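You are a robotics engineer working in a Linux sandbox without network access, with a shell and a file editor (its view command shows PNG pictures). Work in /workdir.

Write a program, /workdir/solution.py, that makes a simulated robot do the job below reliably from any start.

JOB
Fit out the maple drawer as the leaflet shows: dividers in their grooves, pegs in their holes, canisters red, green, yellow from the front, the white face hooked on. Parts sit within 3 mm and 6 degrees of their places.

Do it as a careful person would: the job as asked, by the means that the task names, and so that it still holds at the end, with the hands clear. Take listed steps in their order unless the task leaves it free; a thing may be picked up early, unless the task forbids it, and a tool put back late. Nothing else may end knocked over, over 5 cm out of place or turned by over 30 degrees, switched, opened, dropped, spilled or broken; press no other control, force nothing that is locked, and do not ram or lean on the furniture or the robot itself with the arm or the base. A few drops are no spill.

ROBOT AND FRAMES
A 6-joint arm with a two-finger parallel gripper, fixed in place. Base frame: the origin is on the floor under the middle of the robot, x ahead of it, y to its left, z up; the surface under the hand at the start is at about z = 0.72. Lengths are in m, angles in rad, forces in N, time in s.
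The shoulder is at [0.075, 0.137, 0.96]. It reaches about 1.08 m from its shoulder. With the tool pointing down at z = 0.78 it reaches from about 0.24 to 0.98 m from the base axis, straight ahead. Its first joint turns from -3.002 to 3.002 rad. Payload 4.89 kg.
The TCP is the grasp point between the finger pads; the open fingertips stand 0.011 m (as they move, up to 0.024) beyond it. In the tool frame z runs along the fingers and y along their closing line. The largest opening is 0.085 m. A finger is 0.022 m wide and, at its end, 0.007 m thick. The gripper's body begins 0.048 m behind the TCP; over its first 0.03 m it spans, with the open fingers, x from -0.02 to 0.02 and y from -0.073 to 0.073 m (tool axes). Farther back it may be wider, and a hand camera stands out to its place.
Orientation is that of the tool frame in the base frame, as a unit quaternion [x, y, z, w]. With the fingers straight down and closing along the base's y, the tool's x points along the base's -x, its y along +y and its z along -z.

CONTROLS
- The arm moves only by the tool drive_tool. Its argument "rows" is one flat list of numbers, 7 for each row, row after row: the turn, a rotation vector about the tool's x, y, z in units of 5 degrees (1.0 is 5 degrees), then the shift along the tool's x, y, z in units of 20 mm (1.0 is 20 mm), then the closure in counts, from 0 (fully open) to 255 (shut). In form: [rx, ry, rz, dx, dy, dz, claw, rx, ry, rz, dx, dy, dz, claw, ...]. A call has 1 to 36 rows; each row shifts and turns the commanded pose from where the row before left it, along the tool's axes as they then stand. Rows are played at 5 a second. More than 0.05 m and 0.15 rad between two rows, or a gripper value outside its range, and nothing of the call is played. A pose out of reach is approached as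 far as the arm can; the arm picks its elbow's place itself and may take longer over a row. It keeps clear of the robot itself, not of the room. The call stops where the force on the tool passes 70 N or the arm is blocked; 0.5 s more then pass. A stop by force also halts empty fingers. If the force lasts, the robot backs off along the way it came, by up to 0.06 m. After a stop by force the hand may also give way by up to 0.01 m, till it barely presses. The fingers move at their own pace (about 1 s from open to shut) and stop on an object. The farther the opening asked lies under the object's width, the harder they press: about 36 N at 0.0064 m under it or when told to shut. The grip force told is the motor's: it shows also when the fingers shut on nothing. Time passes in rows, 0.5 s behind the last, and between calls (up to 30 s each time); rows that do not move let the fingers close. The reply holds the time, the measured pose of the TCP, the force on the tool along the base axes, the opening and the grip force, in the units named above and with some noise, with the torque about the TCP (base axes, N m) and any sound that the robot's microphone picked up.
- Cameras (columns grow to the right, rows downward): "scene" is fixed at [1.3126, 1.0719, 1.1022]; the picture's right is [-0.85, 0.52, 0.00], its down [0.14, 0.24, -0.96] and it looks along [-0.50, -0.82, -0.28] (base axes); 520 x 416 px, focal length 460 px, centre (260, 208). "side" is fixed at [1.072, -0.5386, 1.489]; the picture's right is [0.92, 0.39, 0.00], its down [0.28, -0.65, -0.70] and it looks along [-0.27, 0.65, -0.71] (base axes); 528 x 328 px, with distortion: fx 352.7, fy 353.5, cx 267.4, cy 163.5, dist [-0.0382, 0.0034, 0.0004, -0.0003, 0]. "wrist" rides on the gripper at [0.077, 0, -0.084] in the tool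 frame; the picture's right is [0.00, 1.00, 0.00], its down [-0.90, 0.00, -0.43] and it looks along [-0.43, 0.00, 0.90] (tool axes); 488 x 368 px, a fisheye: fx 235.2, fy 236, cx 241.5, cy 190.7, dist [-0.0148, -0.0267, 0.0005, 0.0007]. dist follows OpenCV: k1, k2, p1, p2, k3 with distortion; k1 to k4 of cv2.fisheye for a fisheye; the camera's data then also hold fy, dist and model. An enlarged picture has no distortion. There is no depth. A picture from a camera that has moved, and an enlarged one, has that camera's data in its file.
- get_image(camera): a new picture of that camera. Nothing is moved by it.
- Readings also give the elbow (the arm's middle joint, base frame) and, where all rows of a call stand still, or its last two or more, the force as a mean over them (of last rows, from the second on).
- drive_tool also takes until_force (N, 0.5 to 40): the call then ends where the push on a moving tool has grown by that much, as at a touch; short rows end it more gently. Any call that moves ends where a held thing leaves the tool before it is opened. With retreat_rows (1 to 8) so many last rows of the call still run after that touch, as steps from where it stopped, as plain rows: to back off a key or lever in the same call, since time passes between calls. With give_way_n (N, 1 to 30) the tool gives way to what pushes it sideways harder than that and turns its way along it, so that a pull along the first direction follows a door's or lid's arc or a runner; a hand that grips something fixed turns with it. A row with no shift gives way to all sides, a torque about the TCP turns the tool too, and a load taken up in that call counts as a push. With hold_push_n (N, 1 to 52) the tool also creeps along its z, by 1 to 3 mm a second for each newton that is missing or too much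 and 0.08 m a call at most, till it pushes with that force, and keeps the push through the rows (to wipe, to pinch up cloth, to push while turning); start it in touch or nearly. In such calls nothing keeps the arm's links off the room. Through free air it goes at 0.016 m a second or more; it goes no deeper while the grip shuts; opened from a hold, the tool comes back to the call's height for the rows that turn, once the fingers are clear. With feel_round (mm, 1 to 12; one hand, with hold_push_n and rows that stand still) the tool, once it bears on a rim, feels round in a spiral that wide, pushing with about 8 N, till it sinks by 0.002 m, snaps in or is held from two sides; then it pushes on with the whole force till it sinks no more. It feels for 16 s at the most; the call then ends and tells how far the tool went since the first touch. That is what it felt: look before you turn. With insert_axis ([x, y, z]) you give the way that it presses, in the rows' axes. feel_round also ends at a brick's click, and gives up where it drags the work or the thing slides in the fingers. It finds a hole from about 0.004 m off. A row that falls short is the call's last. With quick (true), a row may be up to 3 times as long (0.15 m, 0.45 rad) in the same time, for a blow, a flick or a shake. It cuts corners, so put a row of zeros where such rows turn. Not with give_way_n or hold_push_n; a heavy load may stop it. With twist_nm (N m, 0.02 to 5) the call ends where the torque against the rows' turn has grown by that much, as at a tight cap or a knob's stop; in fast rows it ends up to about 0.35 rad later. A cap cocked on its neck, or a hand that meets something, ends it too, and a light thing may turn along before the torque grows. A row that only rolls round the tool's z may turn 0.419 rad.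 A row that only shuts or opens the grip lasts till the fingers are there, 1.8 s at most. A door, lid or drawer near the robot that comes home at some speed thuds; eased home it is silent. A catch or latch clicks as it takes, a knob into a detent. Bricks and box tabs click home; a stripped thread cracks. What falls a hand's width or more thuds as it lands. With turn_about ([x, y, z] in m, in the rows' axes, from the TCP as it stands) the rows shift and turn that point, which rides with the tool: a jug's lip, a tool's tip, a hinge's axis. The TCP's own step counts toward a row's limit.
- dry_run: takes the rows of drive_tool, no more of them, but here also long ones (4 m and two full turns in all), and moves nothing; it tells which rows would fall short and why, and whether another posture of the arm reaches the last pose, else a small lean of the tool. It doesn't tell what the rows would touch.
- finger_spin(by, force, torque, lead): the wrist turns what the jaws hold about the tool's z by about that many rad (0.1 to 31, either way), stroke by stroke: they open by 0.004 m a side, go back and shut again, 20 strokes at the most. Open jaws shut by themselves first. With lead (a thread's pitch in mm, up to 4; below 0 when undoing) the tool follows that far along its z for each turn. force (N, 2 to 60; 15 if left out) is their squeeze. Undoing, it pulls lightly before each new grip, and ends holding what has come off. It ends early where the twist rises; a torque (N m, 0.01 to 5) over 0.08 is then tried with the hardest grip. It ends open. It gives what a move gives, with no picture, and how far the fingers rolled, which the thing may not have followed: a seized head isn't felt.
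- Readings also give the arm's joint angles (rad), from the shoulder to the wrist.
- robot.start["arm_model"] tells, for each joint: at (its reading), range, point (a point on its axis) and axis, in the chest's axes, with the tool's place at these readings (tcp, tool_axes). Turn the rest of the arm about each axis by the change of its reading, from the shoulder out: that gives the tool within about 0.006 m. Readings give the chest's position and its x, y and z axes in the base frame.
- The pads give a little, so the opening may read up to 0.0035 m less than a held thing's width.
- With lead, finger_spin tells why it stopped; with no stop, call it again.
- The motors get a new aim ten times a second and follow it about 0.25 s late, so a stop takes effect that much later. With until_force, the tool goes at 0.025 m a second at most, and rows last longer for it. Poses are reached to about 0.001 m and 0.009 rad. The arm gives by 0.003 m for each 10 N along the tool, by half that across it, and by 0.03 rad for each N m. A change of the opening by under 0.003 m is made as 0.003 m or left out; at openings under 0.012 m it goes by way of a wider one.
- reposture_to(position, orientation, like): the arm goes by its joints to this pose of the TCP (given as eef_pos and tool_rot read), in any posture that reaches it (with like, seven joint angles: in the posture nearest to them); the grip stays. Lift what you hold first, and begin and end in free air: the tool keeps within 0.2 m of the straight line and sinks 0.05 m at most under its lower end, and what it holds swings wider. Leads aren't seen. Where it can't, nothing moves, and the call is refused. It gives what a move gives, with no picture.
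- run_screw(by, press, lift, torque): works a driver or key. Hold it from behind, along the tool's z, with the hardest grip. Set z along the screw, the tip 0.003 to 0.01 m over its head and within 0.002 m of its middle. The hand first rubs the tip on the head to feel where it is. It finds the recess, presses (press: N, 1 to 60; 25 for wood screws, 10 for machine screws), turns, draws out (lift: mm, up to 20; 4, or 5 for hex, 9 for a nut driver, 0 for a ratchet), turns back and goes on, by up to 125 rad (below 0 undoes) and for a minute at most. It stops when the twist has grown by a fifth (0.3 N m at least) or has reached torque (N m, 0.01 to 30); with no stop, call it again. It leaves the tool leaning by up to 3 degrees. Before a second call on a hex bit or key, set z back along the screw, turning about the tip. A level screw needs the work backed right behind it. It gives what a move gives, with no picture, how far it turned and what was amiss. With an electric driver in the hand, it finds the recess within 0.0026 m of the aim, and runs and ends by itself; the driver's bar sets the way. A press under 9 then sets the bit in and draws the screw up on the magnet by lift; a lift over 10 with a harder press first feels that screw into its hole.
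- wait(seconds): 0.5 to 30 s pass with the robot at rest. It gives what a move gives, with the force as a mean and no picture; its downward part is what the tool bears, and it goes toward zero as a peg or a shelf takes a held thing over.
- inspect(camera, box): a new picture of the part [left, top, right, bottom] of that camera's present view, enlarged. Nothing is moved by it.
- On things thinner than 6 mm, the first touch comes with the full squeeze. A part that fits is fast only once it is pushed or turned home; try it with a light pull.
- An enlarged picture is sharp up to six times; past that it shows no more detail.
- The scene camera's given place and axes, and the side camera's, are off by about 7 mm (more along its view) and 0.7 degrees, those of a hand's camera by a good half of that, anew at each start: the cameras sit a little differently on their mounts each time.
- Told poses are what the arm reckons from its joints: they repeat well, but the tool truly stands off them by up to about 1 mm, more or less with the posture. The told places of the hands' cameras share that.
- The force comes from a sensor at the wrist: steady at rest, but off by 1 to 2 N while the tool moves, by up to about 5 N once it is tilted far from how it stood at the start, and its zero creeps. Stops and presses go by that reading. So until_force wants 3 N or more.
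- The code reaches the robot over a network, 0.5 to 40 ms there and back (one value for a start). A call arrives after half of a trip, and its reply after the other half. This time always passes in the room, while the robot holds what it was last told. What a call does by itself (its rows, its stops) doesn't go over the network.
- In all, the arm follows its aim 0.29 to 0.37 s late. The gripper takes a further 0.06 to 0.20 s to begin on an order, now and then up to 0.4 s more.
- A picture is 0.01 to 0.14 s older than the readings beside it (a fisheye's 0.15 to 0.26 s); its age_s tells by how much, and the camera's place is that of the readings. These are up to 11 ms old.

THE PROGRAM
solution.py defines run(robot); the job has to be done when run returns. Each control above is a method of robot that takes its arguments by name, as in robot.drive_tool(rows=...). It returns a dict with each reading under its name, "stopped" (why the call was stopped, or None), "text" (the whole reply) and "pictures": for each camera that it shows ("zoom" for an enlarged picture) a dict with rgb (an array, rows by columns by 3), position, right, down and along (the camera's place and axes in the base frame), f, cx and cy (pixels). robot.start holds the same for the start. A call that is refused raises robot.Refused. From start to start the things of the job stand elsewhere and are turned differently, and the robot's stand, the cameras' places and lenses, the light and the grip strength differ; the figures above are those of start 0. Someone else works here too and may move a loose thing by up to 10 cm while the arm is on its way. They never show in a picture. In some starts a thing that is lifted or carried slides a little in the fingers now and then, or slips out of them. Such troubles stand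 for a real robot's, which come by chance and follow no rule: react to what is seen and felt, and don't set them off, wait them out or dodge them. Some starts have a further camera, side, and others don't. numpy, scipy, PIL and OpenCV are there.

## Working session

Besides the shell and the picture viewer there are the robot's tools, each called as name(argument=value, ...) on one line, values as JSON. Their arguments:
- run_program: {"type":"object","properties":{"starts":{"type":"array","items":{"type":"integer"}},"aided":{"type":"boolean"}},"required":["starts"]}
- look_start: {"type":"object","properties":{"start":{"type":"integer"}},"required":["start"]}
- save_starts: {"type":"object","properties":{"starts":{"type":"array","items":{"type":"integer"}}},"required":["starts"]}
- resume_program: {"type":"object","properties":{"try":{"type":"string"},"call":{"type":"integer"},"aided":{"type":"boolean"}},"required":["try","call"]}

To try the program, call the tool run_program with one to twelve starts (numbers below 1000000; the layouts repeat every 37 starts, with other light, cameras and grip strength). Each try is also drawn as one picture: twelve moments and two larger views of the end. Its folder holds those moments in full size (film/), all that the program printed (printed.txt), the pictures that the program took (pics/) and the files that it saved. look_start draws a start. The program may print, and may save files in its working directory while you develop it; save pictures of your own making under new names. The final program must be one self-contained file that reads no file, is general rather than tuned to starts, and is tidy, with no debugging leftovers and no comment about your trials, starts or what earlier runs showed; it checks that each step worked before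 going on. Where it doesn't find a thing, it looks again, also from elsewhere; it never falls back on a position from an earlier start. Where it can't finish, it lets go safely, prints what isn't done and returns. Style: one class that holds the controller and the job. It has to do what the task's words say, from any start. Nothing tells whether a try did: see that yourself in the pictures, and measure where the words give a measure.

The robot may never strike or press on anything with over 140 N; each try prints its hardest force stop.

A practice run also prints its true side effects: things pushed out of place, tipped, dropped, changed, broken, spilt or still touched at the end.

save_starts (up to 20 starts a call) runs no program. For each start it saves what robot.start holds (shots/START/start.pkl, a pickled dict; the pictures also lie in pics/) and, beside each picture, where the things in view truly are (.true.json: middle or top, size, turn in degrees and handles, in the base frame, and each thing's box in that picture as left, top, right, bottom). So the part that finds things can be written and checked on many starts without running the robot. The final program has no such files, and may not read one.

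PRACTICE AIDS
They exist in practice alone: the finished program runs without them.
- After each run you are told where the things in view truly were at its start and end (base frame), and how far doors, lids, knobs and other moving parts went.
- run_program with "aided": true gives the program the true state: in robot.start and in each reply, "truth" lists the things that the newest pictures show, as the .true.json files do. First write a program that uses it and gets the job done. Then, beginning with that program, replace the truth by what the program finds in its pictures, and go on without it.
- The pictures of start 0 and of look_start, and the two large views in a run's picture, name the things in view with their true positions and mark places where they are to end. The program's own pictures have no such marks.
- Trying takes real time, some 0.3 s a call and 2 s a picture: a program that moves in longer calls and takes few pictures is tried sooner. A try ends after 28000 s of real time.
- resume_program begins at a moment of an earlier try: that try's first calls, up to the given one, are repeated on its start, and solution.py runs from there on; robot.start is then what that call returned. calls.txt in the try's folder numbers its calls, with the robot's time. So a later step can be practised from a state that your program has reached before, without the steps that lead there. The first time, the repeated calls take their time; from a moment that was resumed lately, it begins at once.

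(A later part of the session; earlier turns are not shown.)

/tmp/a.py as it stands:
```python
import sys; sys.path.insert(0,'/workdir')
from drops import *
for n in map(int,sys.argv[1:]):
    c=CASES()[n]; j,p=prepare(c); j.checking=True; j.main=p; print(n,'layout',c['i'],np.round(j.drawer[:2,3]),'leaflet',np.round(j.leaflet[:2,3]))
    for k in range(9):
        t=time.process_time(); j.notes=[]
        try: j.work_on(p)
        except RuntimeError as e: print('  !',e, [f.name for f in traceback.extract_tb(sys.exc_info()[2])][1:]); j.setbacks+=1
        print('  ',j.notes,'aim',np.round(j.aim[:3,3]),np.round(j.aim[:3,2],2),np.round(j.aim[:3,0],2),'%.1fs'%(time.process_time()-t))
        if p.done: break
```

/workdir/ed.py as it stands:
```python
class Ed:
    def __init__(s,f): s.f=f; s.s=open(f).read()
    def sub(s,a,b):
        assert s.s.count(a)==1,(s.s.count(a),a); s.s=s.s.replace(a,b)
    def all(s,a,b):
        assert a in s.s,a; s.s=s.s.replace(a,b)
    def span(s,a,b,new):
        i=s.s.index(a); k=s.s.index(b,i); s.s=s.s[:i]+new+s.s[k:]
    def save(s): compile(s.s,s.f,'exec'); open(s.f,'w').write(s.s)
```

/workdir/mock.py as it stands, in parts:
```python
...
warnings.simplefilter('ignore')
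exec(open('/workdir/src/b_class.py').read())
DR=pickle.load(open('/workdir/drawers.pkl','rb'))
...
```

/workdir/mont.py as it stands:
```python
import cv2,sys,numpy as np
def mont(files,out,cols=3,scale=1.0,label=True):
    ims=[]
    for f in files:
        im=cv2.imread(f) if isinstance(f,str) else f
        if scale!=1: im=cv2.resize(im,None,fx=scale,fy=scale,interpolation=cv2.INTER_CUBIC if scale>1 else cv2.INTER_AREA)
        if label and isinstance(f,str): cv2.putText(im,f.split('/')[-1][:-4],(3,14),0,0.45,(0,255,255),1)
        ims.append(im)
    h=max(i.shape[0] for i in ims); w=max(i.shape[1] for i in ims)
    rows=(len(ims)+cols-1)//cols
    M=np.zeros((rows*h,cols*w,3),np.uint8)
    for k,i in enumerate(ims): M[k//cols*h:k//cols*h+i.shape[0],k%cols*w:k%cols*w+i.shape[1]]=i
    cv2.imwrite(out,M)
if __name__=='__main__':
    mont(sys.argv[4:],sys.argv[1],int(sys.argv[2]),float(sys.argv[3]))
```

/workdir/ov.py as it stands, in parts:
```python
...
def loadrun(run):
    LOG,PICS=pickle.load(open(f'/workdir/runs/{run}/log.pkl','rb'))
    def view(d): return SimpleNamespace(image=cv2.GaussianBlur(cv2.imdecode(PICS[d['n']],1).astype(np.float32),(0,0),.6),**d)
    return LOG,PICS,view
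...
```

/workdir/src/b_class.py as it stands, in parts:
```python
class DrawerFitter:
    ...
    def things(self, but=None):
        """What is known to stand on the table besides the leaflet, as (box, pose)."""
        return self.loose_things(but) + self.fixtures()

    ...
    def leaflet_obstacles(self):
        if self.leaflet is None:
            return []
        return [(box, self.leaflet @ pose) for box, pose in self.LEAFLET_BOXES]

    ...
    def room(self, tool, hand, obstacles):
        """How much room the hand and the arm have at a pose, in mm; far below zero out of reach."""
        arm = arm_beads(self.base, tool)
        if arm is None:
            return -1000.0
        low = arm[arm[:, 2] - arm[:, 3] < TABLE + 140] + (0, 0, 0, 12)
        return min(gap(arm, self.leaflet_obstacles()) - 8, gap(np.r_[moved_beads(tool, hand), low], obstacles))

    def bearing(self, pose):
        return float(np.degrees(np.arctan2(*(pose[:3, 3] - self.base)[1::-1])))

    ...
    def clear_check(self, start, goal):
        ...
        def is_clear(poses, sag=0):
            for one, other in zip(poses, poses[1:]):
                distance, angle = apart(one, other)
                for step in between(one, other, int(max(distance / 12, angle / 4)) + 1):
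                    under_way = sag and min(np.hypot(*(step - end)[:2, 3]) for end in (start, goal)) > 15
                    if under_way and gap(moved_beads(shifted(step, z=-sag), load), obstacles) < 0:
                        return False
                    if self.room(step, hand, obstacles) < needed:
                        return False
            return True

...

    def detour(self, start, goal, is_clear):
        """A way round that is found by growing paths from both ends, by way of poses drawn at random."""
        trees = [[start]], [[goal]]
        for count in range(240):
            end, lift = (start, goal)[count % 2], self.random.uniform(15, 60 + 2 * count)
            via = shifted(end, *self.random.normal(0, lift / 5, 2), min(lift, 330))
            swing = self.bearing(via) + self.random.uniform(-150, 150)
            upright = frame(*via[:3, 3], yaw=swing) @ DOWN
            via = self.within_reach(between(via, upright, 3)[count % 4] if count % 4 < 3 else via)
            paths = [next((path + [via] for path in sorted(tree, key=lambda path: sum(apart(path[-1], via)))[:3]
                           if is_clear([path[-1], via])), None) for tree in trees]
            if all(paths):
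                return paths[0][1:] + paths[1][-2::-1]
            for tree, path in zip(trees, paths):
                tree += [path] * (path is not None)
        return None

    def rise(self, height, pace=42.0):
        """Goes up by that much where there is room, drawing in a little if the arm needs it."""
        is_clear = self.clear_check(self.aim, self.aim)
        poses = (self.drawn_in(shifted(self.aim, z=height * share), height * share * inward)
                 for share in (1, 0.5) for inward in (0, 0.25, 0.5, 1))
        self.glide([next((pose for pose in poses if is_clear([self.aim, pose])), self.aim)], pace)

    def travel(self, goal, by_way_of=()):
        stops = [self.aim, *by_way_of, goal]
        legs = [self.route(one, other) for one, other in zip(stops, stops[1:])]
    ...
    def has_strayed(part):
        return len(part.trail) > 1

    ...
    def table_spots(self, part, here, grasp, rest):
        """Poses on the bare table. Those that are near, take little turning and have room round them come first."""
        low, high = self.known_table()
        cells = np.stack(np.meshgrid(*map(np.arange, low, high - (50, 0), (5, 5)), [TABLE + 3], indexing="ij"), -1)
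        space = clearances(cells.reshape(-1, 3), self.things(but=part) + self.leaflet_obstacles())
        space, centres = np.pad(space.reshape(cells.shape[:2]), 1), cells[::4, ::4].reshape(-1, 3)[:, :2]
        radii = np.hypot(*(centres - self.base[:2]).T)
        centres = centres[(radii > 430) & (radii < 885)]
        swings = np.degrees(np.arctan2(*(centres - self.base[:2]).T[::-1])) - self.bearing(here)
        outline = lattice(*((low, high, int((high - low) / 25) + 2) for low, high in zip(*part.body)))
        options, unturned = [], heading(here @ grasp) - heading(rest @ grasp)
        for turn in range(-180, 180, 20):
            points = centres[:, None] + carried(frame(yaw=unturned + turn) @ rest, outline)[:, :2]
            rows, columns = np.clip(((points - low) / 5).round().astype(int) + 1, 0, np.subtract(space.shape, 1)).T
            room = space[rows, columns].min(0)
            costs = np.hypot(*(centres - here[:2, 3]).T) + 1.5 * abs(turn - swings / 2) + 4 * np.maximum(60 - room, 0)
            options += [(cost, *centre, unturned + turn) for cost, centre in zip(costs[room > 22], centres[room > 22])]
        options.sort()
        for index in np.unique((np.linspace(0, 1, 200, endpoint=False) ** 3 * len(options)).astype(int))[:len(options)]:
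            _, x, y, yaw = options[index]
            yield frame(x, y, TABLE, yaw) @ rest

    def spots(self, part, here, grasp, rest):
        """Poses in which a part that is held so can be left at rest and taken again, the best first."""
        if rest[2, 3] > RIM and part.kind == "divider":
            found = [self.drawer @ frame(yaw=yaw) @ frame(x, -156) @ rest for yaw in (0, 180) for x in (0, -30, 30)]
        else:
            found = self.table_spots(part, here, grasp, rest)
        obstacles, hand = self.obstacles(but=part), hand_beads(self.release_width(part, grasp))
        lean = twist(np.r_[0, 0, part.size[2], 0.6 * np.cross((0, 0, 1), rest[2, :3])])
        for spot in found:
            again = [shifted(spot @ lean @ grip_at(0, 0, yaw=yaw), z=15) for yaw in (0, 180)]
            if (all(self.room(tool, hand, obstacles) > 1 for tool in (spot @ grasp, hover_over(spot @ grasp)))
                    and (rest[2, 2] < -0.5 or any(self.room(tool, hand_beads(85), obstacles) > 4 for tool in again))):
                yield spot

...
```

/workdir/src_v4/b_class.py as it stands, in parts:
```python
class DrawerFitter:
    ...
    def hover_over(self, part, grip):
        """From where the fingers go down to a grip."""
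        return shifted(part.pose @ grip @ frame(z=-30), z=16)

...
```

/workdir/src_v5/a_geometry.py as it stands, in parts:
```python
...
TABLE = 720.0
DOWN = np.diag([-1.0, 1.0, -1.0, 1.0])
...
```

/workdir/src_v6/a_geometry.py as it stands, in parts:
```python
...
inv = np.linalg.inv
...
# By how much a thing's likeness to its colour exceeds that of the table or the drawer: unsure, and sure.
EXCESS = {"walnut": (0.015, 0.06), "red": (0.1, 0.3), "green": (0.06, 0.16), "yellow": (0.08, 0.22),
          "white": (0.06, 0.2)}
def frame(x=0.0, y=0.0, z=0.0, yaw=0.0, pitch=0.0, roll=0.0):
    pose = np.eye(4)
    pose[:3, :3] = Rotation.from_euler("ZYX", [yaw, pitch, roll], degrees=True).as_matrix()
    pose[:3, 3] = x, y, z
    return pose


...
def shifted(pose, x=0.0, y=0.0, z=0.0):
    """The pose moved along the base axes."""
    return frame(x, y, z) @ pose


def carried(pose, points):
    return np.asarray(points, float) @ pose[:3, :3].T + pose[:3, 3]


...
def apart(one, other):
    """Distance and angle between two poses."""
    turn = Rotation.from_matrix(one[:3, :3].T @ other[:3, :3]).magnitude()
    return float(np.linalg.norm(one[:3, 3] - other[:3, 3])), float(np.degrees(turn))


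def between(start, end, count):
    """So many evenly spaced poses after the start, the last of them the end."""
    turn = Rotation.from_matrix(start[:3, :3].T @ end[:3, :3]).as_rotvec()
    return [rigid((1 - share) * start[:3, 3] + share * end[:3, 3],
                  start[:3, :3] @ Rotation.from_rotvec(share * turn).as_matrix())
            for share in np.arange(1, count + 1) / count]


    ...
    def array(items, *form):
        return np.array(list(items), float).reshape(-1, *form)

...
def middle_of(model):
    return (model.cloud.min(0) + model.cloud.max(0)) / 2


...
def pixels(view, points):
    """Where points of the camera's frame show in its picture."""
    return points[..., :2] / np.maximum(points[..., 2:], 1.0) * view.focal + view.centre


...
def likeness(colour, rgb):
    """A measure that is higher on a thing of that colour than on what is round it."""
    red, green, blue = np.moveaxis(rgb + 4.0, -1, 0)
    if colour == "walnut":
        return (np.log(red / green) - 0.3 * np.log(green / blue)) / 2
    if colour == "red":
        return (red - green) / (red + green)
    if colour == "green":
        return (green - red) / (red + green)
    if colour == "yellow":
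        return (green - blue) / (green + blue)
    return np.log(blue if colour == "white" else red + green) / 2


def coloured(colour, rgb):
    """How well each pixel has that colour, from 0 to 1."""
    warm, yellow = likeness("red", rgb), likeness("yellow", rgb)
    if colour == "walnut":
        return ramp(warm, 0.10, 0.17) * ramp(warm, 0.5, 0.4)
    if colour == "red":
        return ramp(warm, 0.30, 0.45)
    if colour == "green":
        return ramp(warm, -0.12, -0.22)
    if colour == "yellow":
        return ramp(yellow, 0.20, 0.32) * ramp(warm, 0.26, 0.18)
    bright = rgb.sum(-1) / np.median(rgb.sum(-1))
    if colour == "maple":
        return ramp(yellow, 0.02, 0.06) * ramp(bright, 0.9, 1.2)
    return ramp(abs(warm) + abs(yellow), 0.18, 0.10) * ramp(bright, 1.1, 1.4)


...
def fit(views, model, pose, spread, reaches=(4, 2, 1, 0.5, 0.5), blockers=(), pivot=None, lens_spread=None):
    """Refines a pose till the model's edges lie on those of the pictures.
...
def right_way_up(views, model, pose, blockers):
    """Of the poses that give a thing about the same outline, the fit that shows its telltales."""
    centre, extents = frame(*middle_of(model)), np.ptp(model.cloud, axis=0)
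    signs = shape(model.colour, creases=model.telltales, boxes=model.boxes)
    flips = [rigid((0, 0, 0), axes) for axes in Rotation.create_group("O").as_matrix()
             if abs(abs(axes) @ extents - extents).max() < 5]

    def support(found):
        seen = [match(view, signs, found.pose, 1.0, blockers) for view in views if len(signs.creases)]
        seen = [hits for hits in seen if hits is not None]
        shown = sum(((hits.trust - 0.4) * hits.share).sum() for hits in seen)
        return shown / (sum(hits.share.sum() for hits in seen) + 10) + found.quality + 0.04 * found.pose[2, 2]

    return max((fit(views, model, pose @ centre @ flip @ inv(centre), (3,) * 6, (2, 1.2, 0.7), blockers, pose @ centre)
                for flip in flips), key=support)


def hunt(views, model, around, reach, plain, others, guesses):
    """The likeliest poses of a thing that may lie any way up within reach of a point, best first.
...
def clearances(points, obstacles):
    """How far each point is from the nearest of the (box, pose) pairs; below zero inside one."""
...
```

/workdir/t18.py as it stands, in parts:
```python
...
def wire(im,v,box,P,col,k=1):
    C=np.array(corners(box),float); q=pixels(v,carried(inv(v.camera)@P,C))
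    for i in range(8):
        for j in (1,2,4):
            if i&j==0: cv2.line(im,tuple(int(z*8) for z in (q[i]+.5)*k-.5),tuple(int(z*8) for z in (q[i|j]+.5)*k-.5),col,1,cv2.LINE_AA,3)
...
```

```bash
cd /workdir && export OMP_NUM_THREADS=1 OPENBLAS_NUM_THREADS=1 && cat > /tmp/e.py <<'E'
import sys; sys.path.insert(0,'/workdir')
from ed import Ed
e=Ed('/workdir/src/b_class.py')
e.span('''    def detour(self''','''    def rise(self''','''    def detour(self, start, goal, is_clear):
        """A way round that is found by growing paths from both ends, in steps drawn at random."""
        trees, random = ([[start]], [[goal]]), self.random
        for count in range(700):
            grown, other = trees[count % 2], trees[1 - count % 2]
            path = grown[int(len(grown) * np.sqrt(random.random()))]
            via = shifted(path[-1], *random.normal((0, 0, 0.8), 0.6) * random.uniform(10, 70))
            upright = frame(*via[:3, 3], yaw=self.bearing(via) + random.uniform(-110, 110)) @ DOWN
            via = between(via, upright, random.integers(1, 7))[0] @ frame(yaw=random.normal(0, 15))
            if via[2, 3] > TABLE + 520 or not is_clear([via, path[-1]]):
                continue
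            grown.append(path + [via])
            nearest = min(other, key=lambda poses: np.dot(apart(poses[-1], via), (1, 3)))
            if is_clear([via, nearest[-1]]):
                poses = (grown[-1] + nearest[::-1])[::1 - 2 * (count % 2)]
                return self.shortened(poses, is_clear)[1:]
        return None

    def shortened(self, poses, is_clear):
        """The path without the poses that it doesn't need."""
        if len(poses) < 3:
            return poses
        onward = next((k for k in range(len(poses) - 1, 1, -1) if is_clear([poses[0], poses[k]])), 1)
        return poses[:1] + self.shortened(poses[onward:], is_clear)

''')
e.sub('''                for step in between(one, other, int(max(distance / 12, angle / 4)) + 1):
''','''                for step in [one] + between(one, other, int(max(distance / 12, angle / 4)) + 1):
''')
e.save()
E
python3 /tmp/e.py; python3 /tmp/a.py 15 253 120 2>&1 | cut -c1-220
```

```text
15 layout 34 [866. 129.] leaflet [546. 156.]
   [] aim [703. 157. 841.] [ 0.08 -0.23 -0.97] [-0.32  0.92 -0.24] 0.1s
   ['hold c16 s0 o30'] aim [695. 153. 781.] [ 0.  0. -1.] [0.43 0.9  0.  ] 3.8s
   ['set [-211.  312.    8.] up0.0'] aim [638. 446. 789.] [-0.  0. -1.] [ 0.96 -0.26 -0.  ] 0.9s
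   ['hold c68 s60 o30'] aim [631. 448. 779.] [ 0.84 -0.23 -0.5 ] [ 0.48 -0.13  0.87] 1.1s
   ['set [-191.  312.   33.] up1.0'] aim [705. 433. 817.] [-0.48  0.13 -0.87] [ 0.84 -0.23 -0.5 ] 1.0s
   ['take c0 s0 o32'] aim [675. 441. 818.] [-0.  0. -1.] [-0.97 -0.25 -0.  ] 0.1s
   [] aim [804. 198. 837.] [ 0. -0. -1.] [-1.  0. -0.] 0.1s
253 layout 21 [766. 130.] leaflet [458. 104.]
   [] aim [591. -24. 840.] [ 0.01 -0.24 -0.97] [-0.05  0.97 -0.24] 0.1s
   ['hold c8 s0 o30'] aim [601. -24. 781.] [ 0. -0. -1.] [-0.83  0.56 -0.  ] 2.2s
   ['set [-298. -341.    8.] up0.0'] aim [ 479. -226.  789.] [ 0. -0. -1.] [-0.58  0.81 -0.  ] 0.2s
   ['hold c34 s30 o30'] aim [ 475. -220.  784.] [-0.29  0.41 -0.87] [-0.51  0.7   0.5 ] 0.4s
   ['set [-298. -301.   33.] up1.0'] aim [ 430. -145.  792.] [ 0.72 -0.49 -0.5 ] [-0.41  0.28 -0.87] 0.8s
  ! there is no clear way for the arm ['work_on', 'take', 'take', 'travel']
   ['take c38 s0 o32'] aim [ 430. -145.  792.] [ 0.72 -0.49 -0.5 ] [-0.41  0.28 -0.87] 9.2s
   ['take c38 s0 o32'] aim [ 468. -171.  831.] [ 0. -0. -1.] [-0.83  0.56 -0.  ] 8.1s
   [] aim [828. 253. 850.] [ 0.  0. -1.] [-1.  0.  0.] 0.2s
120 layout 12 [764.  80.] leaflet [426.  80.]
   [] aim [ 613. -174.  849.] [-0.05 -0.24 -0.97] [ 0.2   0.95 -0.24] 0.1s
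   ['hold c26 s6 o30'] aim [ 614. -164.  793.] [ 0.04 -0.09 -0.99] [ 0.39 -0.92  0.1 ] 2.1s
   ['set [-289. -278.    8.] up0.0'] aim [ 482. -202.  791.] [-0.23  0.12 -0.97] [ 0.86 -0.44 -0.26] 0.7s
   ['hold c87 s60 o30'] aim [ 462. -192.  779.] [ 0.77 -0.39 -0.5 ] [ 0.45 -0.23  0.87] 0.8s
   ['set [-269. -298.   33.] up1.0'] aim [ 523. -233.  807.] [-0.45  0.23 -0.87] [ 0.77 -0.39 -0.5 ] 0.4s
   ['take c3 s0 o32'] aim [ 495. -218.  818.] [-0.  0. -1.] [-0.89  0.45  0.  ] 0.1s
   [] aim [702. 203. 837.] [ 0. -0. -1.] [-1. -0.  0.] 0.1s
```

```bash
cd /workdir && export OMP_NUM_THREADS=1 OPENBLAS_NUM_THREADS=1 && cp /tmp/a.py trace.py && cat > /tmp/e.py <<'E'
import sys; sys.path.insert(0,'/workdir')
from ed import Ed
e=Ed('/workdir/src/b_class.py')
e.sub('''            if (all(self.room(tool, hand, obstacles) > 1 for tool in (spot @ grasp, hover_over(spot @ grasp)))
''','''            tools = spot @ grasp, hover_over(spot @ grasp), shifted(spot @ grasp, z=70)
            if (all(self.room(tool, hand, obstacles) > 1 for tool in tools)
''')
e.save()
E
python3 /tmp/e.py; LIMIT=60 timeout 575 python3 drops.py face 60 2>&1 | cut -c1-260
```

```text
13 FAIL white face (163 0 30) ax(0.00 -0.86 0.51) row 22/26 worst 25 look ! there is no way to grip the white face 1s
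27 FAIL white face (150 -2 37) ax(-0.00 -0.71 -0.70) row 17/25 worst 82 look ! there is no way to grip the white face 1s
55 FAIL white face (163 -0 30) ax(0.00 -0.86 0.51) row 20/25 worst 53 look ! there is no way to grip the white face 1s
125 FAIL white face (177 -10 30) ax(0.00 -0.86 0.51) row 22/26 worst 25 look ! there is no way to grip the white face 1s
181 FAIL white face (183 -1 33) ax(-0.00 -1.00 -0.00) row 20/26 worst 77 look ! there is no way to grip the white face 0s
314 FAIL white face (163 -0 30) ax(0.00 -0.86 0.51) row 23/26 worst 23 look ! there is no way to grip the white face 1s
356 ok white face (-32 281 56) ax(-0.00 -0.86 -0.51) row 6/25 worst 0 put drag [34. -9.]|hold c65 s60 o32|set [-184.  354.   29.] up-0.1|drag [ 4. 14.]|drag [-150.   -0.]|take c71 s40 o78 15s
384 ok white face (-42 43 86) ax(-0.01 1.00 0.01) row 11/25 worst 0 put drag [-17.  30.]|drag [-25. -25.]|drag [ -0. -35.]|drag [-13.   8.]|leaflet [   0. -400.]|take c68 s61 o53 9s
398 FAIL white face (162 -2 30) ax(-0.00 -0.86 0.51) row 20/26 worst 49 look ! there is no way to grip the white face 1s
209 FAIL white face (33 243 62) ax(0.11 -0.85 -0.52) row 7/26 worst 85 look TIMEOUT ['fit_part', 'work_on', 'make_room', 'make_room', 'would_help', 'way_to_take'] 59s
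ok 52 of 60 mean 3s FAILED: 13 27 55 125 181 314 398 209
```

```bash
cd /workdir && export OMP_NUM_THREADS=1 OPENBLAS_NUM_THREADS=1 && LIMIT=60 timeout 575 python3 drops.py canister 2>&1 | cut -c1-260;  LIMIT=60 timeout 375 python3 drops.py divider 2>&1 | cut -c1-260
```

```text
54 ok red canister (34 396 26) ax(-0.00 -1.00 -0.00) row 5/17 worst 3 take hold c28 s30 o82|set [-337.  370.   32.] up0.0|hold c23 s30 o66|set [-357.  330.   34.] up1.0|hold c29 s56 o85|set [-377.  330.   34.] up1.0|take c44 s30 o72 3s
ok 160 of 160 mean 1s FAILED:
3 FAIL long notched divider (67 -282 34) ax(-0.00 0.86 0.51) row 2/12 worst 14 take hold* c0 s0 o20|set [ -89. -325.   22.] up1.0|hold* c3 s0 o20|set [-209. -406.   22.] up1.0|hold* c1 s0 o20|set [ -89. -325.   22.] up1.0|hold* c1 s0 o20|set [ -89. -325.   22.
91 FAIL first plain divider (-7 -125 47) ax(-0.34 -0.94 0.00) row 4/12 worst 44 look ! there is no way to grip the first plain divider 3s
413 FAIL long notched divider (12 -166 22) ax(0.00 0.00 1.00) row 5/11 worst 43 look ! there is no way to grip the long notched divider 2s
490 FAIL first plain divider (-7 -122 47) ax(-0.34 -0.94 0.00) row 5/13 worst 44 look ! there is no way to grip the first plain divider 2s
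371 FAIL first plain divider (8 -197 4) ax(-0.00 1.00 0.00) row 4/12 worst -0 look drag [-15.   0.]|drag [-15.   0.]|TIMEOUT ['fit_part', 'work_on', 'make_room', 'make_room', 'would_help', 'way_to_take'] 60s
ok 155 of 160 mean 2s FAILED: 3 91 413 490 371
```

```bash
cd /workdir && export OMP_NUM_THREADS=1 OPENBLAS_NUM_THREADS=1 && python3 trace.py 3 371 2>&1 | cut -c1-200
```

```text
3 layout 30 [767. 230.] leaflet [420. 307.]
   [] aim [833. -33. 917.] [ 0.   -0.24 -0.97] [-0.02  0.97 -0.24] 0.1s
   ['hold* c0 s0 o20'] aim [855.  -1. 802.] [ 0.  0. -1.] [-0.95  0.31  0.  ] 1.5s
   ['set [ -89. -325.   22.] up1.0'] aim [677. -95. 804.] [ 0.  0. -1.] [-0.21  0.98  0.  ] 0.1s
   ['hold* c3 s0 o20'] aim [ 797. -109.  802.] [ 0.  0. -1.] [-0.95  0.31  0.  ] 0.8s
   ['set [-209. -406.   22.] up1.0'] aim [ 536. -168.  804.] [ 0.  0. -1.] [-0.95  0.31  0.  ] 0.2s
   ['hold* c1 s0 o20'] aim [677. -95. 796.] [ 0.  0. -1.] [-0.21  0.98  0.  ] 0.8s
   ['set [ -89. -325.   22.] up1.0'] aim [677. -95. 804.] [ 0.  0. -1.] [-0.21  0.98  0.  ] 0.1s
   ['hold* c1 s0 o20'] aim [677. -95. 796.] [ 0.  0. -1.] [-0.21  0.98  0.  ] 0.9s
   ['set [ -89. -325.   22.] up1.0'] aim [677. -95. 804.] [ 0.  0. -1.] [-0.21  0.98  0.  ] 0.1s
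371 layout 34 [866. 129.] leaflet [546. 156.]
   [] aim [874. -49. 887.] [ 0.   -0.24 -0.97] [-0.    0.97 -0.24] 0.1s
   ['drag [-15.   0.]'] aim [858. -68. 778.] [ 0.  0. -1.] [-0.45  0.89  0.  ] 25.5s
   [] aim [859. -49. 887.] [ 0.   -0.24 -0.97] [-0.    0.97 -0.24] 0.1s
   ['drag [-15.   0.]'] aim [843. -68. 778.] [ 0.  0. -1.] [-0.45  0.89  0.  ] 25.4s
   [] aim [844. -49. 887.] [ 0.   -0.24 -0.97] [-0.    0.97 -0.24] 0.1s
   ['drag [-70.   0.]'] aim [773. -67. 778.] [ 0.  0. -1.] [-0.45  0.89  0.  ] 23.0s
   [] aim [774. -49. 887.] [-0.   -0.24 -0.97] [ 0.01  0.97 -0.24] 0.1s
   ['hold c16 s0 o59'] aim [727. -65. 779.] [-0. -0. -1.] [-1.    0.04  0.  ] 0.9s
   ['set [   0. -156.   82.] up0.0'] aim [819. -27. 865.] [ 0. -0. -1.] [-1.  0. -0.] 0.2s
```

```bash
cd /workdir && cat devlib.py t21.py t22.py t23.py ov.py | cut -c1-260; grep -n "hunt\|flip\|CHECK" runs/024_start72/dev.txt | cut -c1-200
```

```text
import pickle,json,time,sys,cv2,numpy as np
exec(open('/workdir/src/a_geometry.py').read())
from mont import mont
np.set_printoptions(precision=2,suppress=True,linewidth=160)
MOUNT=rigid((77,0,-84),np.array([[0,1,0],[-.902,0,-.431],[-.431,0,.902]]).T)
def mkview(p,lens=np.eye(4),opening=85,mount=MOUNT):
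    told=rigid(np.array(p['position'])*1000,np.column_stack([p['right'],p['down'],p['along']]))
    return SimpleNamespace(image=cv2.GaussianBlur(p['rgb'].astype(np.float32),(0,0),.6),focal=p['f'],centre=np.array([p['cx'],p['cy']])-.5,camera=told@lens,tool=told@inv(mount),opening=opening)
def show(P): 
    e=Rotation.from_matrix(P[:3,:3]).as_euler('ZYX',degrees=True); return '(%.2f %.2f %.2f | %.2f %.2f %.2f)'%(*P[:3,3],*e)
def draw(view,items,k=1.5,im=None):
    """items: (model,pose,blockers)"""
    if im is None: im=cv2.resize(np.clip(view.image,0,255).astype(np.uint8)[:,:,::-1].copy(),None,fx=k,fy=k,interpolation=cv2.INTER_CUBIC)
    for model,pose,bl in items:
        h=match(view,model,pose,.5,bl) if len(model.cloud)+len(model.borders) else None
        if h is None:
            for a,b in pixels(view,carried(inv(view.camera)@pose,model.marks)): cv2.line(im,tuple(int(z) for z in (a+.5)*k),tuple(int(z) for z in (b+.5)*k),(0,255,255),1,cv2.LINE_AA)
            continue
        for a,b,c,s in zip(h.places,h.offsets,h.trust,h.scale): cv2.circle(im,tuple(int(round(z*8)) for z in (a+.5)*k-.5),9,(255,0,0) if c<.3 else (0,220,0) if abs(b)<max(1,.3*s) else (0,0,255),-1,cv2.LINE_AA,3)
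    return im
"""t21.py RUN:n ... : pictures of hunts with the found box"""
from st import *
from ov import loadrun
from t18 import wire
import functools
loadrun=functools.lru_cache(None)(loadrun)
def case(arg):
    run,n=arg.split(':'); run=run if '_' in run else '023_start'+run; n=int(n)
    LOG,PICS,view=loadrun(run); S=pickle.load(open(f'runs/{run}/states.pkl','rb'))
    e=[e for e in LOG if e['kind']=='hunt' and e['views'][0]['n']==n][0]
    k=max(k for k in S if k<n); j=state(run,k)
    import re
    name=re.findall(r'> find_strayed (.*) t\d+',open(f'runs/{run}/dev.txt').read().split('STATE %d\n'%k)[-1])[0]
    return j,[p for p in j.parts if p.name==name][0],e,[view(d) for d in e['views']]
if __name__=='__main__':
  ims=[]
  for arg in sys.argv[1:]:
    j,p,e,vs=case(arg)
    for v in (vs[1],vs[2],vs[0])[:3 if len(sys.argv)<8 else 2]:
        im=(255*(v.image/255)**.7).astype(np.uint8)[:,:,::-1].copy(); wire(im,v,p.body,e['out'],(0,255,0))
        cv2.putText(im,arg,(3,20),0,.7,(0,255,255),2); ims.append(cv2.resize(im,(320,320),interpolation=cv2.INTER_AREA))
  mont(ims,'view/a.png',6)
from st import *
j=state('024_start67',153); p=j.dividers[4]
print(show(inv(j.drawer)@p.pose), show(inv(j.drawer)@j.holders['divider']))
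for rest in j.rests(p):
    hs=list(j.holds(p,p.pose,rest)); print(show(rest),len(hs), j.choose(p,partial(j.holds,rest=rest),lambda *a:1) is not None)
    for h in sorted(hs,key=lambda h:h.cost)[:6]: print('  ',round(h.cost),show(h.grasp@DOWN),h.opening,j.free_spot(p,h.grasp,rest) is not None)
j=state('024_start38',305); p=j.canisters[2]
print(show(p.pose),show(j.leaflet),show(j.leaflet_home))
for pose in (p.pose@t for t in p.twins):
  for o in j.pinches(p,pose):
    tool=pose@o.grip; a=arm_beads(j.base,tool)
    if a is not None: print(show(o.grip@DOWN),'arm %.0f'%gap(a,j.leaflet_obstacles()),[round(j.room(t,hand_beads(85),j.obstacles(but=p))) for t in (tool,shifted(tool,z=16),hover_over(tool))])
from mock import *
j=fresh(2); j.checking=True
for p in j.parts:
    j.worst=(99,''); j.notes=[]; quiet(j,j.fit_part,p); print(p.name,j.worst,j.notes)
j=fresh(2,3); p=j.parts[3]; print(show(p.pose),show(j.holders['divider']))
for pose in (p.pose@t for t in p.twins):
  for o in j.grips(p,pose)[:10]:
    tool=pose@o.grip; print(show(tool@DOWN),[round(j.room(t,hand_beads(20),j.obstacles(but=p))) for t in (tool,shifted(tool,z=16),hover_over(tool))], j.placing(p,o.grasp))
"""ov.py RUN n1 n2 ... : draws the last fit of each model on these pictures"""
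from devlib import *
def loadrun(run):
    LOG,PICS=pickle.load(open(f'/workdir/runs/{run}/log.pkl','rb'))
    def view(d): return SimpleNamespace(image=cv2.GaussianBlur(cv2.imdecode(PICS[d['n']],1).astype(np.float32),(0,0),.6),**d)
    return LOG,PICS,view
if __name__=='__main__':
    LOG,PICS,view=loadrun(sys.argv[1]); ims=[]; ns=[int(a) for a in sys.argv[2:]] or list(PICS); k=1.3 if len(ns)<7 else .9 if len(ns)<17 else .6
    for n in ns:
        last={}
        for e in LOG:
            for d in e['views']:
                if d['n']==n: last[e['model']['colour'],len(e['model']['marks'])]=(d,e)
        im=cv2.resize(cv2.imdecode(PICS[n],1)[:,:,::-1].copy(),None,fx=k,fy=k,interpolation=cv2.INTER_CUBIC if k>1 else cv2.INTER_AREA)
        for d,e in last.values(): im=draw(view(d),[(SimpleNamespace(**e['model']),e['out'],e.get('k',{}).get('blockers',()))],k,im)
        cv2.putText(im,str(n),(3,16),0,.6,(0,255,255),2); ims.append(im)
    mont(ims,'/workdir/view/a.png',min(len(ns),3 if len(ns)<7 else 4 if len(ns)<17 else 6))
609:  hunt [303, 305, 307, 309] [0.23, 0.23, 0.15, 0.15] (655.92 276.21 761.93|-95.84 8.91 -91.70) 4s
615:  hunt [311, 313, 315, 317] [0.27, 0.27, 0.26, 0.26] (655.98 275.12 761.45|-95.71 4.87 -92.06) 4s
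616:  flip q0.65 (724.25 269.32 760.25|85.69 -5.35 -88.04)
```

```bash
cd /workdir && export OMP_NUM_THREADS=1 OPENBLAS_NUM_THREADS=1 && cat > /tmp/e.py <<'E'
import sys; sys.path.insert(0,'/workdir')
from ed import Ed
e=Ed('/workdir/src/a_geometry.py')
e.sub('''             if abs(abs(axes) @ extents - extents).max() < 5]
''','''             if (abs(axes) @ extents / extents).max() < 1.35]
''')
e.sub('''    return max((fit(views, model, pose @ centre @ flip @ inv(centre), (3,) * 6, (2, 1.2, 0.7), blockers, pose @ centre)
                for flip in flips), key=support)
''','''    poses = [pose @ centre @ flip @ inv(centre) for flip in flips]
    reaches = [(2, 1.2, 0.7) if abs(abs(flip[:3, :3]) @ extents - extents).max() < 5 else (8, 5, 3, 2, 1.2, 0.7)
               for flip in flips]
    return max((fit(views, model, flipped, (2 * reach[0],) * 6, reach, blockers, pose @ centre)
                for flipped, reach in zip(poses, reaches)), key=support)
''')
e.save()
e=Ed('/workdir/src/b_class.py')
e.sub('''        space = clearances(cells.reshape(-1, 3), self.things(but=part) + self.leaflet_obstacles())
''','''        waiting = [(np.add(other.body, [[-45], [45]]), other.pose) for other in self.parts
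                   if other is not part and not other.done and other.pose is not None and self.has_strayed(other)]
        space = clearances(cells.reshape(-1, 3), self.things(but=part) + self.leaflet_obstacles() + waiting)
''')
e.save()
E
python3 /tmp/e.py; cat > t24.py <<'E'
"""replay right_way_up on logged studies"""
from devlib import *
from ov import loadrun
import glob,os
from t18 import wire
ims=[]
for run in sorted(os.path.basename(r) for a in sys.argv[2:] for r in glob.glob(f'/workdir/runs/{a}*')):
    if not os.path.exists(f'/workdir/runs/{run}/log.pkl'): continue
    LOG,PICS,view=loadrun(run)
    for e in LOG:
        if e['kind']=='flip' and e['model']['colour'] in sys.argv[1]:
            m=SimpleNamespace(**e['model']); vs=[view(d) for d in e['views']]; t=time.process_time()
            r=right_way_up(vs,m,e['pose'],e['k']['blockers']); c=middle_of(m)
            d=np.linalg.norm(carried(r.pose,c)-carried(e['out'],c)); up=r.pose[:3,2]@e['out'][:3,2]; ax=abs(r.pose[:3,0]@e['out'][:3,0])
            print(run,vs[0].n,m.colour,'q %.2f -> %.2f'%(e['quality'],r.quality),'d %.1f up %.2f ax %.2f'%(d,up,ax),'z',np.round(r.pose[2,:3],2),'h %.1f'%carried(r.pose,c)[2],'%.1fs'%(time.process_time()-t),flush=True)
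            if d>2 or up<.95 or ax<.95:
                for v in vs[:3]:
                    im=(255*(v.image/255)**.7).astype(np.uint8)[:,:,::-1].copy(); wire(im,v,(m.cloud.min(0),m.cloud.max(0)),r.pose,(0,255,0))
                    for a,b in pixels(v,carried(inv(v.camera)@r.pose,m.telltales)): cv2.line(im,tuple(int(z) for z in a),tuple(int(z) for z in b),(255,0,255),1)
                    cv2.putText(im,f'{run}:{v.n}',(3,20),0,.7,(0,255,255),2); ims.append(cv2.resize(im,(400,400),interpolation=cv2.INTER_AREA))
if ims: mont(ims,'/workdir/view/a.png',3)
E
python3 t24.py red,green,yellow 023 024
```

```text
023_start1 476 red q 0.70 -> 0.70 d 0.0 up 1.00 ax 1.00 z [ 0.   -1.    0.01] h 766.3 1.1s
023_start12 356 red q 0.91 -> 0.91 d 0.0 up 1.00 ax 1.00 z [ 0. -0.  1.] h 754.6 1.2s
023_start12 380 red q 0.84 -> 0.84 d 0.0 up 1.00 ax 1.00 z [0.   1.   0.02] h 745.4 1.1s
023_start17 419 red q 0.82 -> 0.82 d 0.0 up 1.00 ax 1.00 z [0.01 0.01 1.  ] h 753.5 1.1s
023_start17 459 green q 0.78 -> 0.78 d 0.0 up 1.00 ax 1.00 z [-0.    0.01  1.  ] h 753.1 1.1s
023_start17 507 yellow q 0.00 -> 0.00 d 0.0 up 1.00 ax 1.00 z [-0.17 -0.48  0.86] h 947.5 0.2s
023_start17 564 yellow q 0.16 -> 0.28 d 15.5 up 0.23 ax 0.06 z [ 0.12 -0.21  0.97] h 817.6 1.1s
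023_start17 621 yellow q 0.23 -> 0.67 d 14.4 up 0.04 ax 0.99 z [ 0.96  0.21 -0.18] h 761.9 0.9s
023_start17 727 yellow q 0.15 -> 0.14 d 0.1 up 1.00 ax 1.00 z [ 0.21 -0.27  0.94] h 862.8 1.1s
023_start17 784 yellow q 0.11 -> 0.21 d 29.0 up 0.66 ax 0.09 z [-0.18  0.08  0.98] h 820.5 1.2s
023_start5 330 red q 0.81 -> 0.81 d 0.0 up 1.00 ax 1.00 z [-1.   -0.02  0.08] h 753.9 1.2s
023_start7 446 red q 0.81 -> 0.81 d 0.0 up 1.00 ax 1.00 z [-1.   -0.01  0.  ] h 752.0 1.3s
023_start7 487 green q 0.71 -> 0.72 d 0.0 up 1.00 ax 1.00 z [-0.01  1.   -0.  ] h 745.1 1.1s
024_start39 313 green q 0.64 -> 0.64 d 0.0 up 1.00 ax 1.00 z [-1. -0. -0.] h 753.1 1.2s
024_start66 242 red q 0.83 -> 0.83 d 0.0 up 1.00 ax 1.00 z [0. 0. 1.] h 754.8 1.2s
024_start66 266 red q 0.91 -> 0.91 d 0.0 up 1.00 ax 1.00 z [0. 0. 1.] h 755.0 1.2s
024_start66 331 yellow q 0.95 -> 0.95 d 0.0 up 1.00 ax 1.00 z [0.01 0.   1.  ] h 754.8 1.2s
024_start72 311 yellow q 0.65 -> 0.78 d 9.3 up 1.00 ax 0.03 z [0.99 0.12 0.01] h 755.7 1.1s
024_start73 367 yellow q 0.86 -> 0.86 d 0.0 up 1.00 ax 1.00 z [0.   0.01 1.  ] h 754.2 1.2s
```

View /workdir/view/a.png

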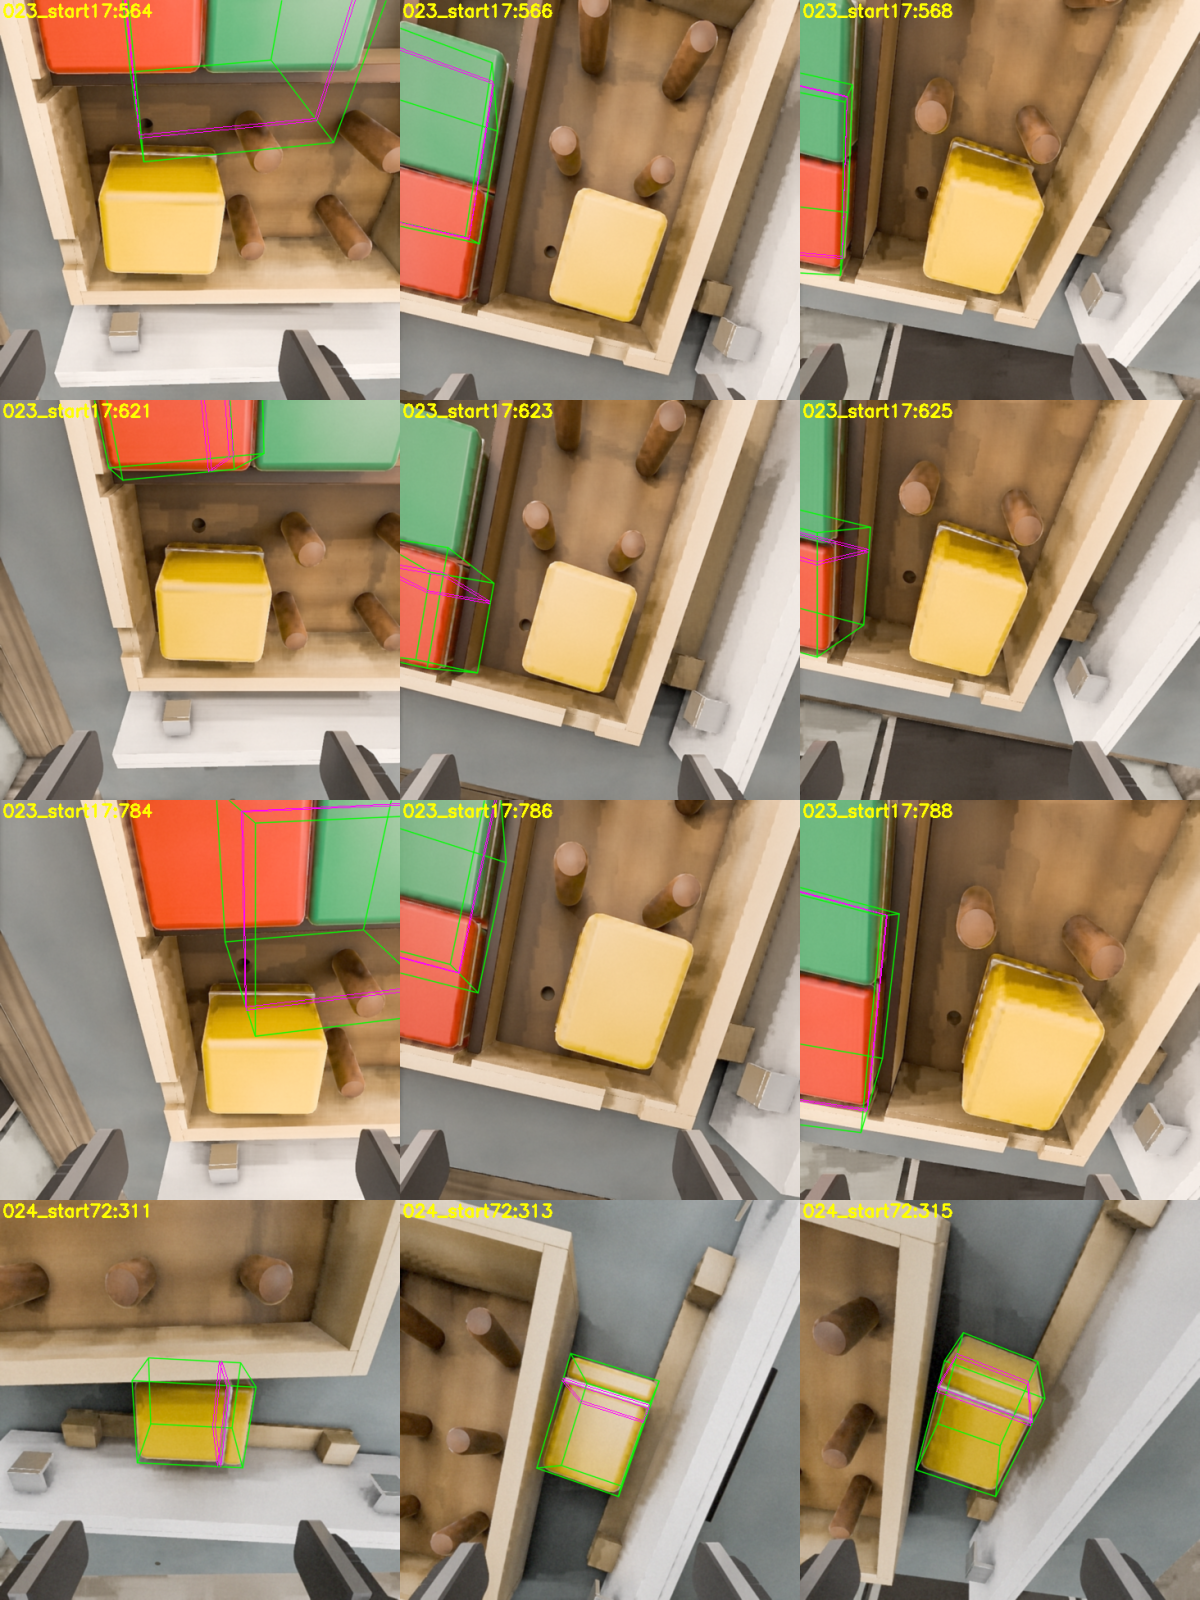

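```bash
cd /workdir && export OMP_NUM_THREADS=1 OPENBLAS_NUM_THREADS=1 && cat > /tmp/a.py <<'E'
import sys; sys.path.insert(0,'/workdir')
from devlib import *
from ov import loadrun
ims=[]
for run,ns in (('023_start17',(566,568)),('024_start72',(313,305)),('024_start66',(331,)),('024_start73',(367,))):
    LOG,PICS,view=loadrun(run)
    for n in ns:
        rgb=cv2.GaussianBlur(cv2.imdecode(PICS[n],1).astype(np.float32),(0,0),1.)
        r,g,b=np.moveaxis(rgb+4,-1,0)
        old=(g-b)/(g+b); new=old-1.5*abs(r-g)/(r+g)
        for im in (rgb[:,:,::-1].astype(np.uint8),*[cv2.applyColorMap(np.clip((x+.2)*255/.8,0,255).astype(np.uint8),cv2.COLORMAP_TURBO) for x in (old,new)]): ims.append(cv2.resize(im,(260,260),interpolation=cv2.INTER_AREA))
mont(ims,'/workdir/view/a.png',6)
E
python3 /tmp/a.py
```

```text
(no output)
```

View /workdir/view/a.png

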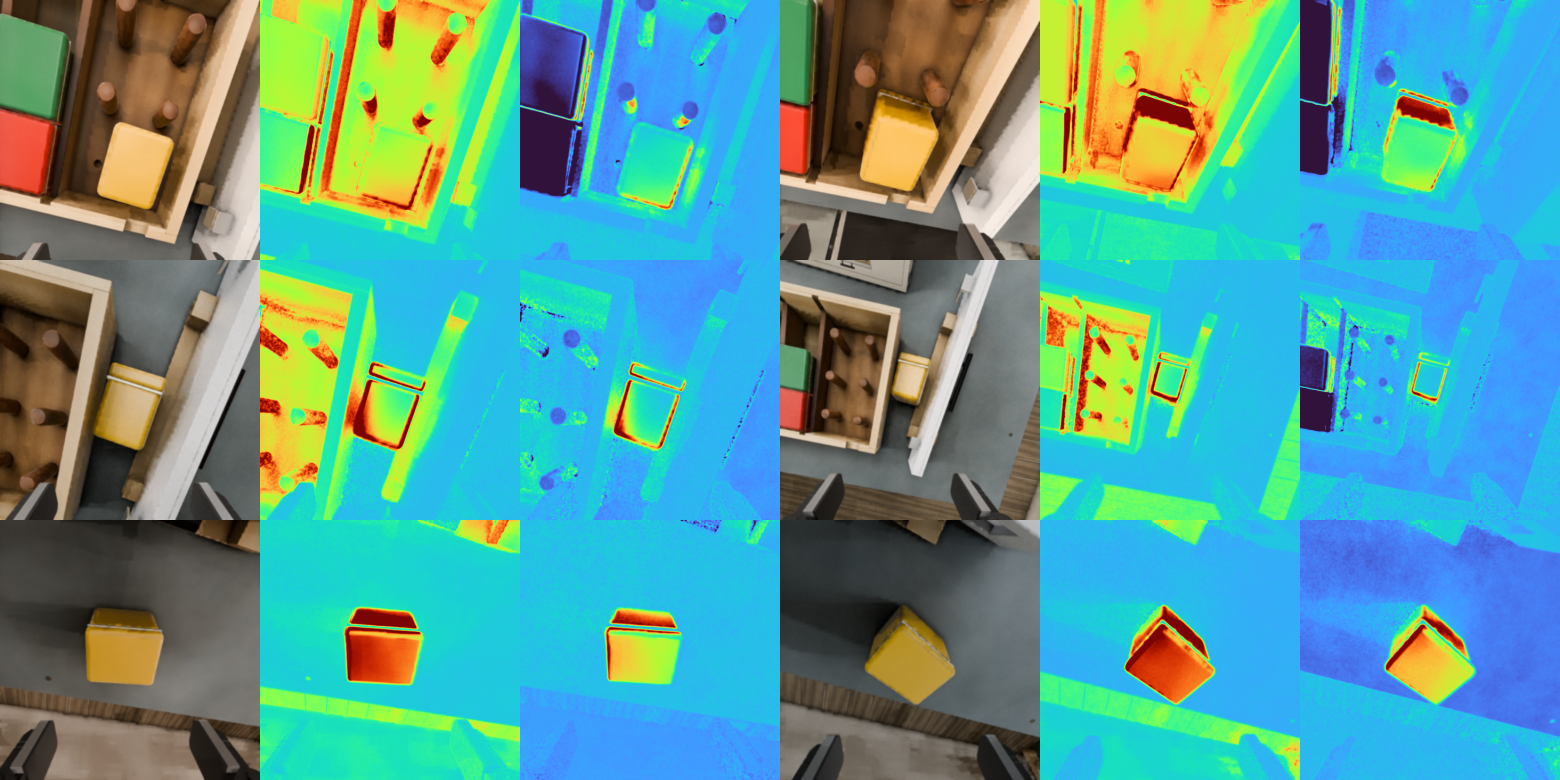

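```bash
cd /workdir && export OMP_NUM_THREADS=1 OPENBLAS_NUM_THREADS=1 && cat > /tmp/e.py <<'E'
import sys; sys.path.insert(0,'/workdir')
from ed import Ed
e=Ed('/workdir/src/a_geometry.py')
e.sub('''        return (green - blue) / (green + blue)
''','''        return (green - blue) / (green + blue + 20) - 1.5 * abs(red - green) / (red + green + 20)
''')
e.sub('''    warm, yellow = likeness("red", rgb), likeness("yellow", rgb)
''','''    warm, yellow = likeness("red", rgb), likeness("red", rgb[..., (1, 2, 0)])
''')
e.sub('''"yellow": (0.08, 0.22)''','''"yellow": (0.04, 0.14)''')
e.save()
E
python3 /tmp/e.py; cat > t25.py <<'E'
"""replay hunts and fits of a colour"""
from devlib import *
from ov import loadrun
import glob,os
from t18 import wire
ims=[]; Q=[]
for run in sorted(os.path.basename(r) for a in sys.argv[2:] for r in glob.glob(f'/workdir/runs/{a}*')):
    if not os.path.exists(f'/workdir/runs/{run}/log.pkl'): continue
    LOG,PICS,view=loadrun(run)
    for e in LOG:
        if e['model']['colour'] not in sys.argv[1]: continue
        m=SimpleNamespace(**e['model']); vs=[view(d) for d in e['views']]; t=time.process_time(); c=middle_of(m)
        if e['kind']=='hunt':
            r=hunt(vs,m,*e['args']); print(run,vs[0].n,'%.2f -> %.2f'%(e['all'][0][0],r[0][0]),np.round(carried(e['out'],c)),np.round(carried(r[0][1],c)),flush=True)
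        if e['kind']=='fit':
            r=fit(vs,m,e['pose'],e['spread'],**e['k']); Q.append((e['quality'],r.quality,apart(r.pose,e['out'])[0]))
Q=np.array(Q); G=Q[Q[:,0]>.5]; print(len(G),'old',G[:,0].mean(),'new',G[:,1].mean(),'min',G[:,1].min(),'shift',np.percentile(G[:,2],(50,90,100)))
E
python3 t25.py yellow 023 024
```

```text
023_start17 491 0.00 -> 0.35 [680. 122. 860.] [767. 334. 772.]
023_start17 499 0.04 -> 0.04 [772. 327. 782.] [774. 322. 769.]
023_start17 507 -0.00 -> 0.37 [694. 392. 948.] [767. 334. 774.]
023_start17 515 0.00 -> 0.29 [744. 233. 810.] [768. 336. 774.]
023_start17 523 0.00 -> 0.35 [740. 240. 772.] [768. 334. 775.]
023_start17 531 -0.00 -> 0.21 [850. 543. 757.] [767. 333. 771.]
023_start17 539 0.00 -> 0.39 [737. 233. 822.] [769. 335. 774.]
023_start17 548 0.00 -> 0.30 [691.  95. 804.] [767. 334. 775.]
023_start17 556 0.03 -> 0.05 [766. 324. 777.] [762. 324. 777.]
023_start17 564 -0.01 -> 0.26 [744. 233. 832.] [770. 335. 770.]
023_start17 572 -0.00 -> 0.28 [749. 235. 771.] [768. 335. 774.]
023_start17 580 -0.05 -> 0.32 [847. 545. 767.] [769. 336. 775.]
023_start17 588 -0.00 -> 0.18 [848. 542. 755.] [767. 333. 774.]
023_start17 596 0.01 -> 0.32 [946.  60. 771.] [768. 335. 775.]
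023_start17 605 0.00 -> 0.36 [673. 114. 845.] [767. 334. 772.]
023_start17 613 0.02 -> 0.02 [767. 331. 786.] [774. 313. 760.]
023_start17 621 0.00 -> 0.37 [770. 235. 766.] [767. 334. 771.]
023_start17 629 0.00 -> 0.30 [725. 233. 810.] [768. 335. 773.]
023_start17 637 -0.03 -> 0.21 [846. 547. 751.] [770. 334. 774.]
023_start17 645 -0.00 -> 0.20 [848. 543. 755.] [767. 333. 771.]
023_start17 653 0.01 -> 0.32 [931.  56. 781.] [770. 336. 770.]
023_start17 662 0.00 -> 0.40 [664. 122. 844.] [767. 334. 774.]
023_start17 670 0.02 -> 0.05 [770. 322. 766.] [762. 325. 776.]
023_start17 678 0.00 -> 0.32 [736. 235. 806.] [768. 335. 773.]
023_start17 686 -0.02 -> 0.28 [742. 231. 758.] [768. 335. 774.]
023_start17 694 -0.00 -> 0.12 [703. 223. 868.] [768. 330. 773.]
023_start17 702 0.01 -> 0.30 [949.  63. 760.] [768. 335. 775.]
023_start17 711 0.00 -> 0.29 [690. 124. 844.] [770. 335. 771.]
023_start17 719 0.03 -> 0.05 [773. 323. 771.] [770. 321. 767.]
023_start17 727 -0.00 -> 0.32 [740. 238. 863.] [767. 334. 771.]
023_start17 735 0.00 -> 0.32 [751. 236. 772.] [770. 335. 769.]
023_start17 743 -0.04 -> 0.36 [849. 538. 752.] [767. 334. 772.]
023_start17 751 0.00 -> 0.18 [694. 217. 832.] [768. 330. 773.]
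023_start17 759 0.00 -> 0.41 [930.  50. 789.] [768. 335. 775.]
023_start17 768 0.00 -> 0.32 [699. 131. 868.] [768. 334. 771.]
023_start17 776 0.03 -> 0.03 [778. 309. 760.] [775. 327. 763.]
023_start17 784 -0.00 -> 0.30 [743. 232. 846.] [767. 334. 771.]
023_start17 792 0.00 -> 0.33 [751. 232. 796.] [768. 335. 774.]
023_start17 800 0.00 -> 0.26 [755. 230. 754.] [776. 335. 768.]
023_start17 808 -0.00 -> 0.15 [848. 542. 755.] [767. 333. 771.]
023_start17 816 0.01 -> 0.18 [932.  60. 788.] [768. 333. 773.]
024_start66 323 0.80 -> 0.54 [761. 533. 755.] [761. 533. 755.]
024_start66 331 0.76 -> 0.54 [762. 533. 755.] [762. 533. 755.]
024_start72 303 0.23 -> 0.38 [690. 273. 761.] [691. 279. 755.]
024_start72 311 0.27 -> 0.34 [690. 272. 760.] [691. 279. 755.]
024_start73 359 0.82 -> 0.83 [690. 607. 755.] [690. 607. 755.]
024_start73 367 0.76 -> 0.79 [690. 607. 754.] [690. 607. 754.]
87 old 0.8721449429961456 new 0.8406291513050768 min 0.02878519706428051 shift [0.   0.17 5.53]
```

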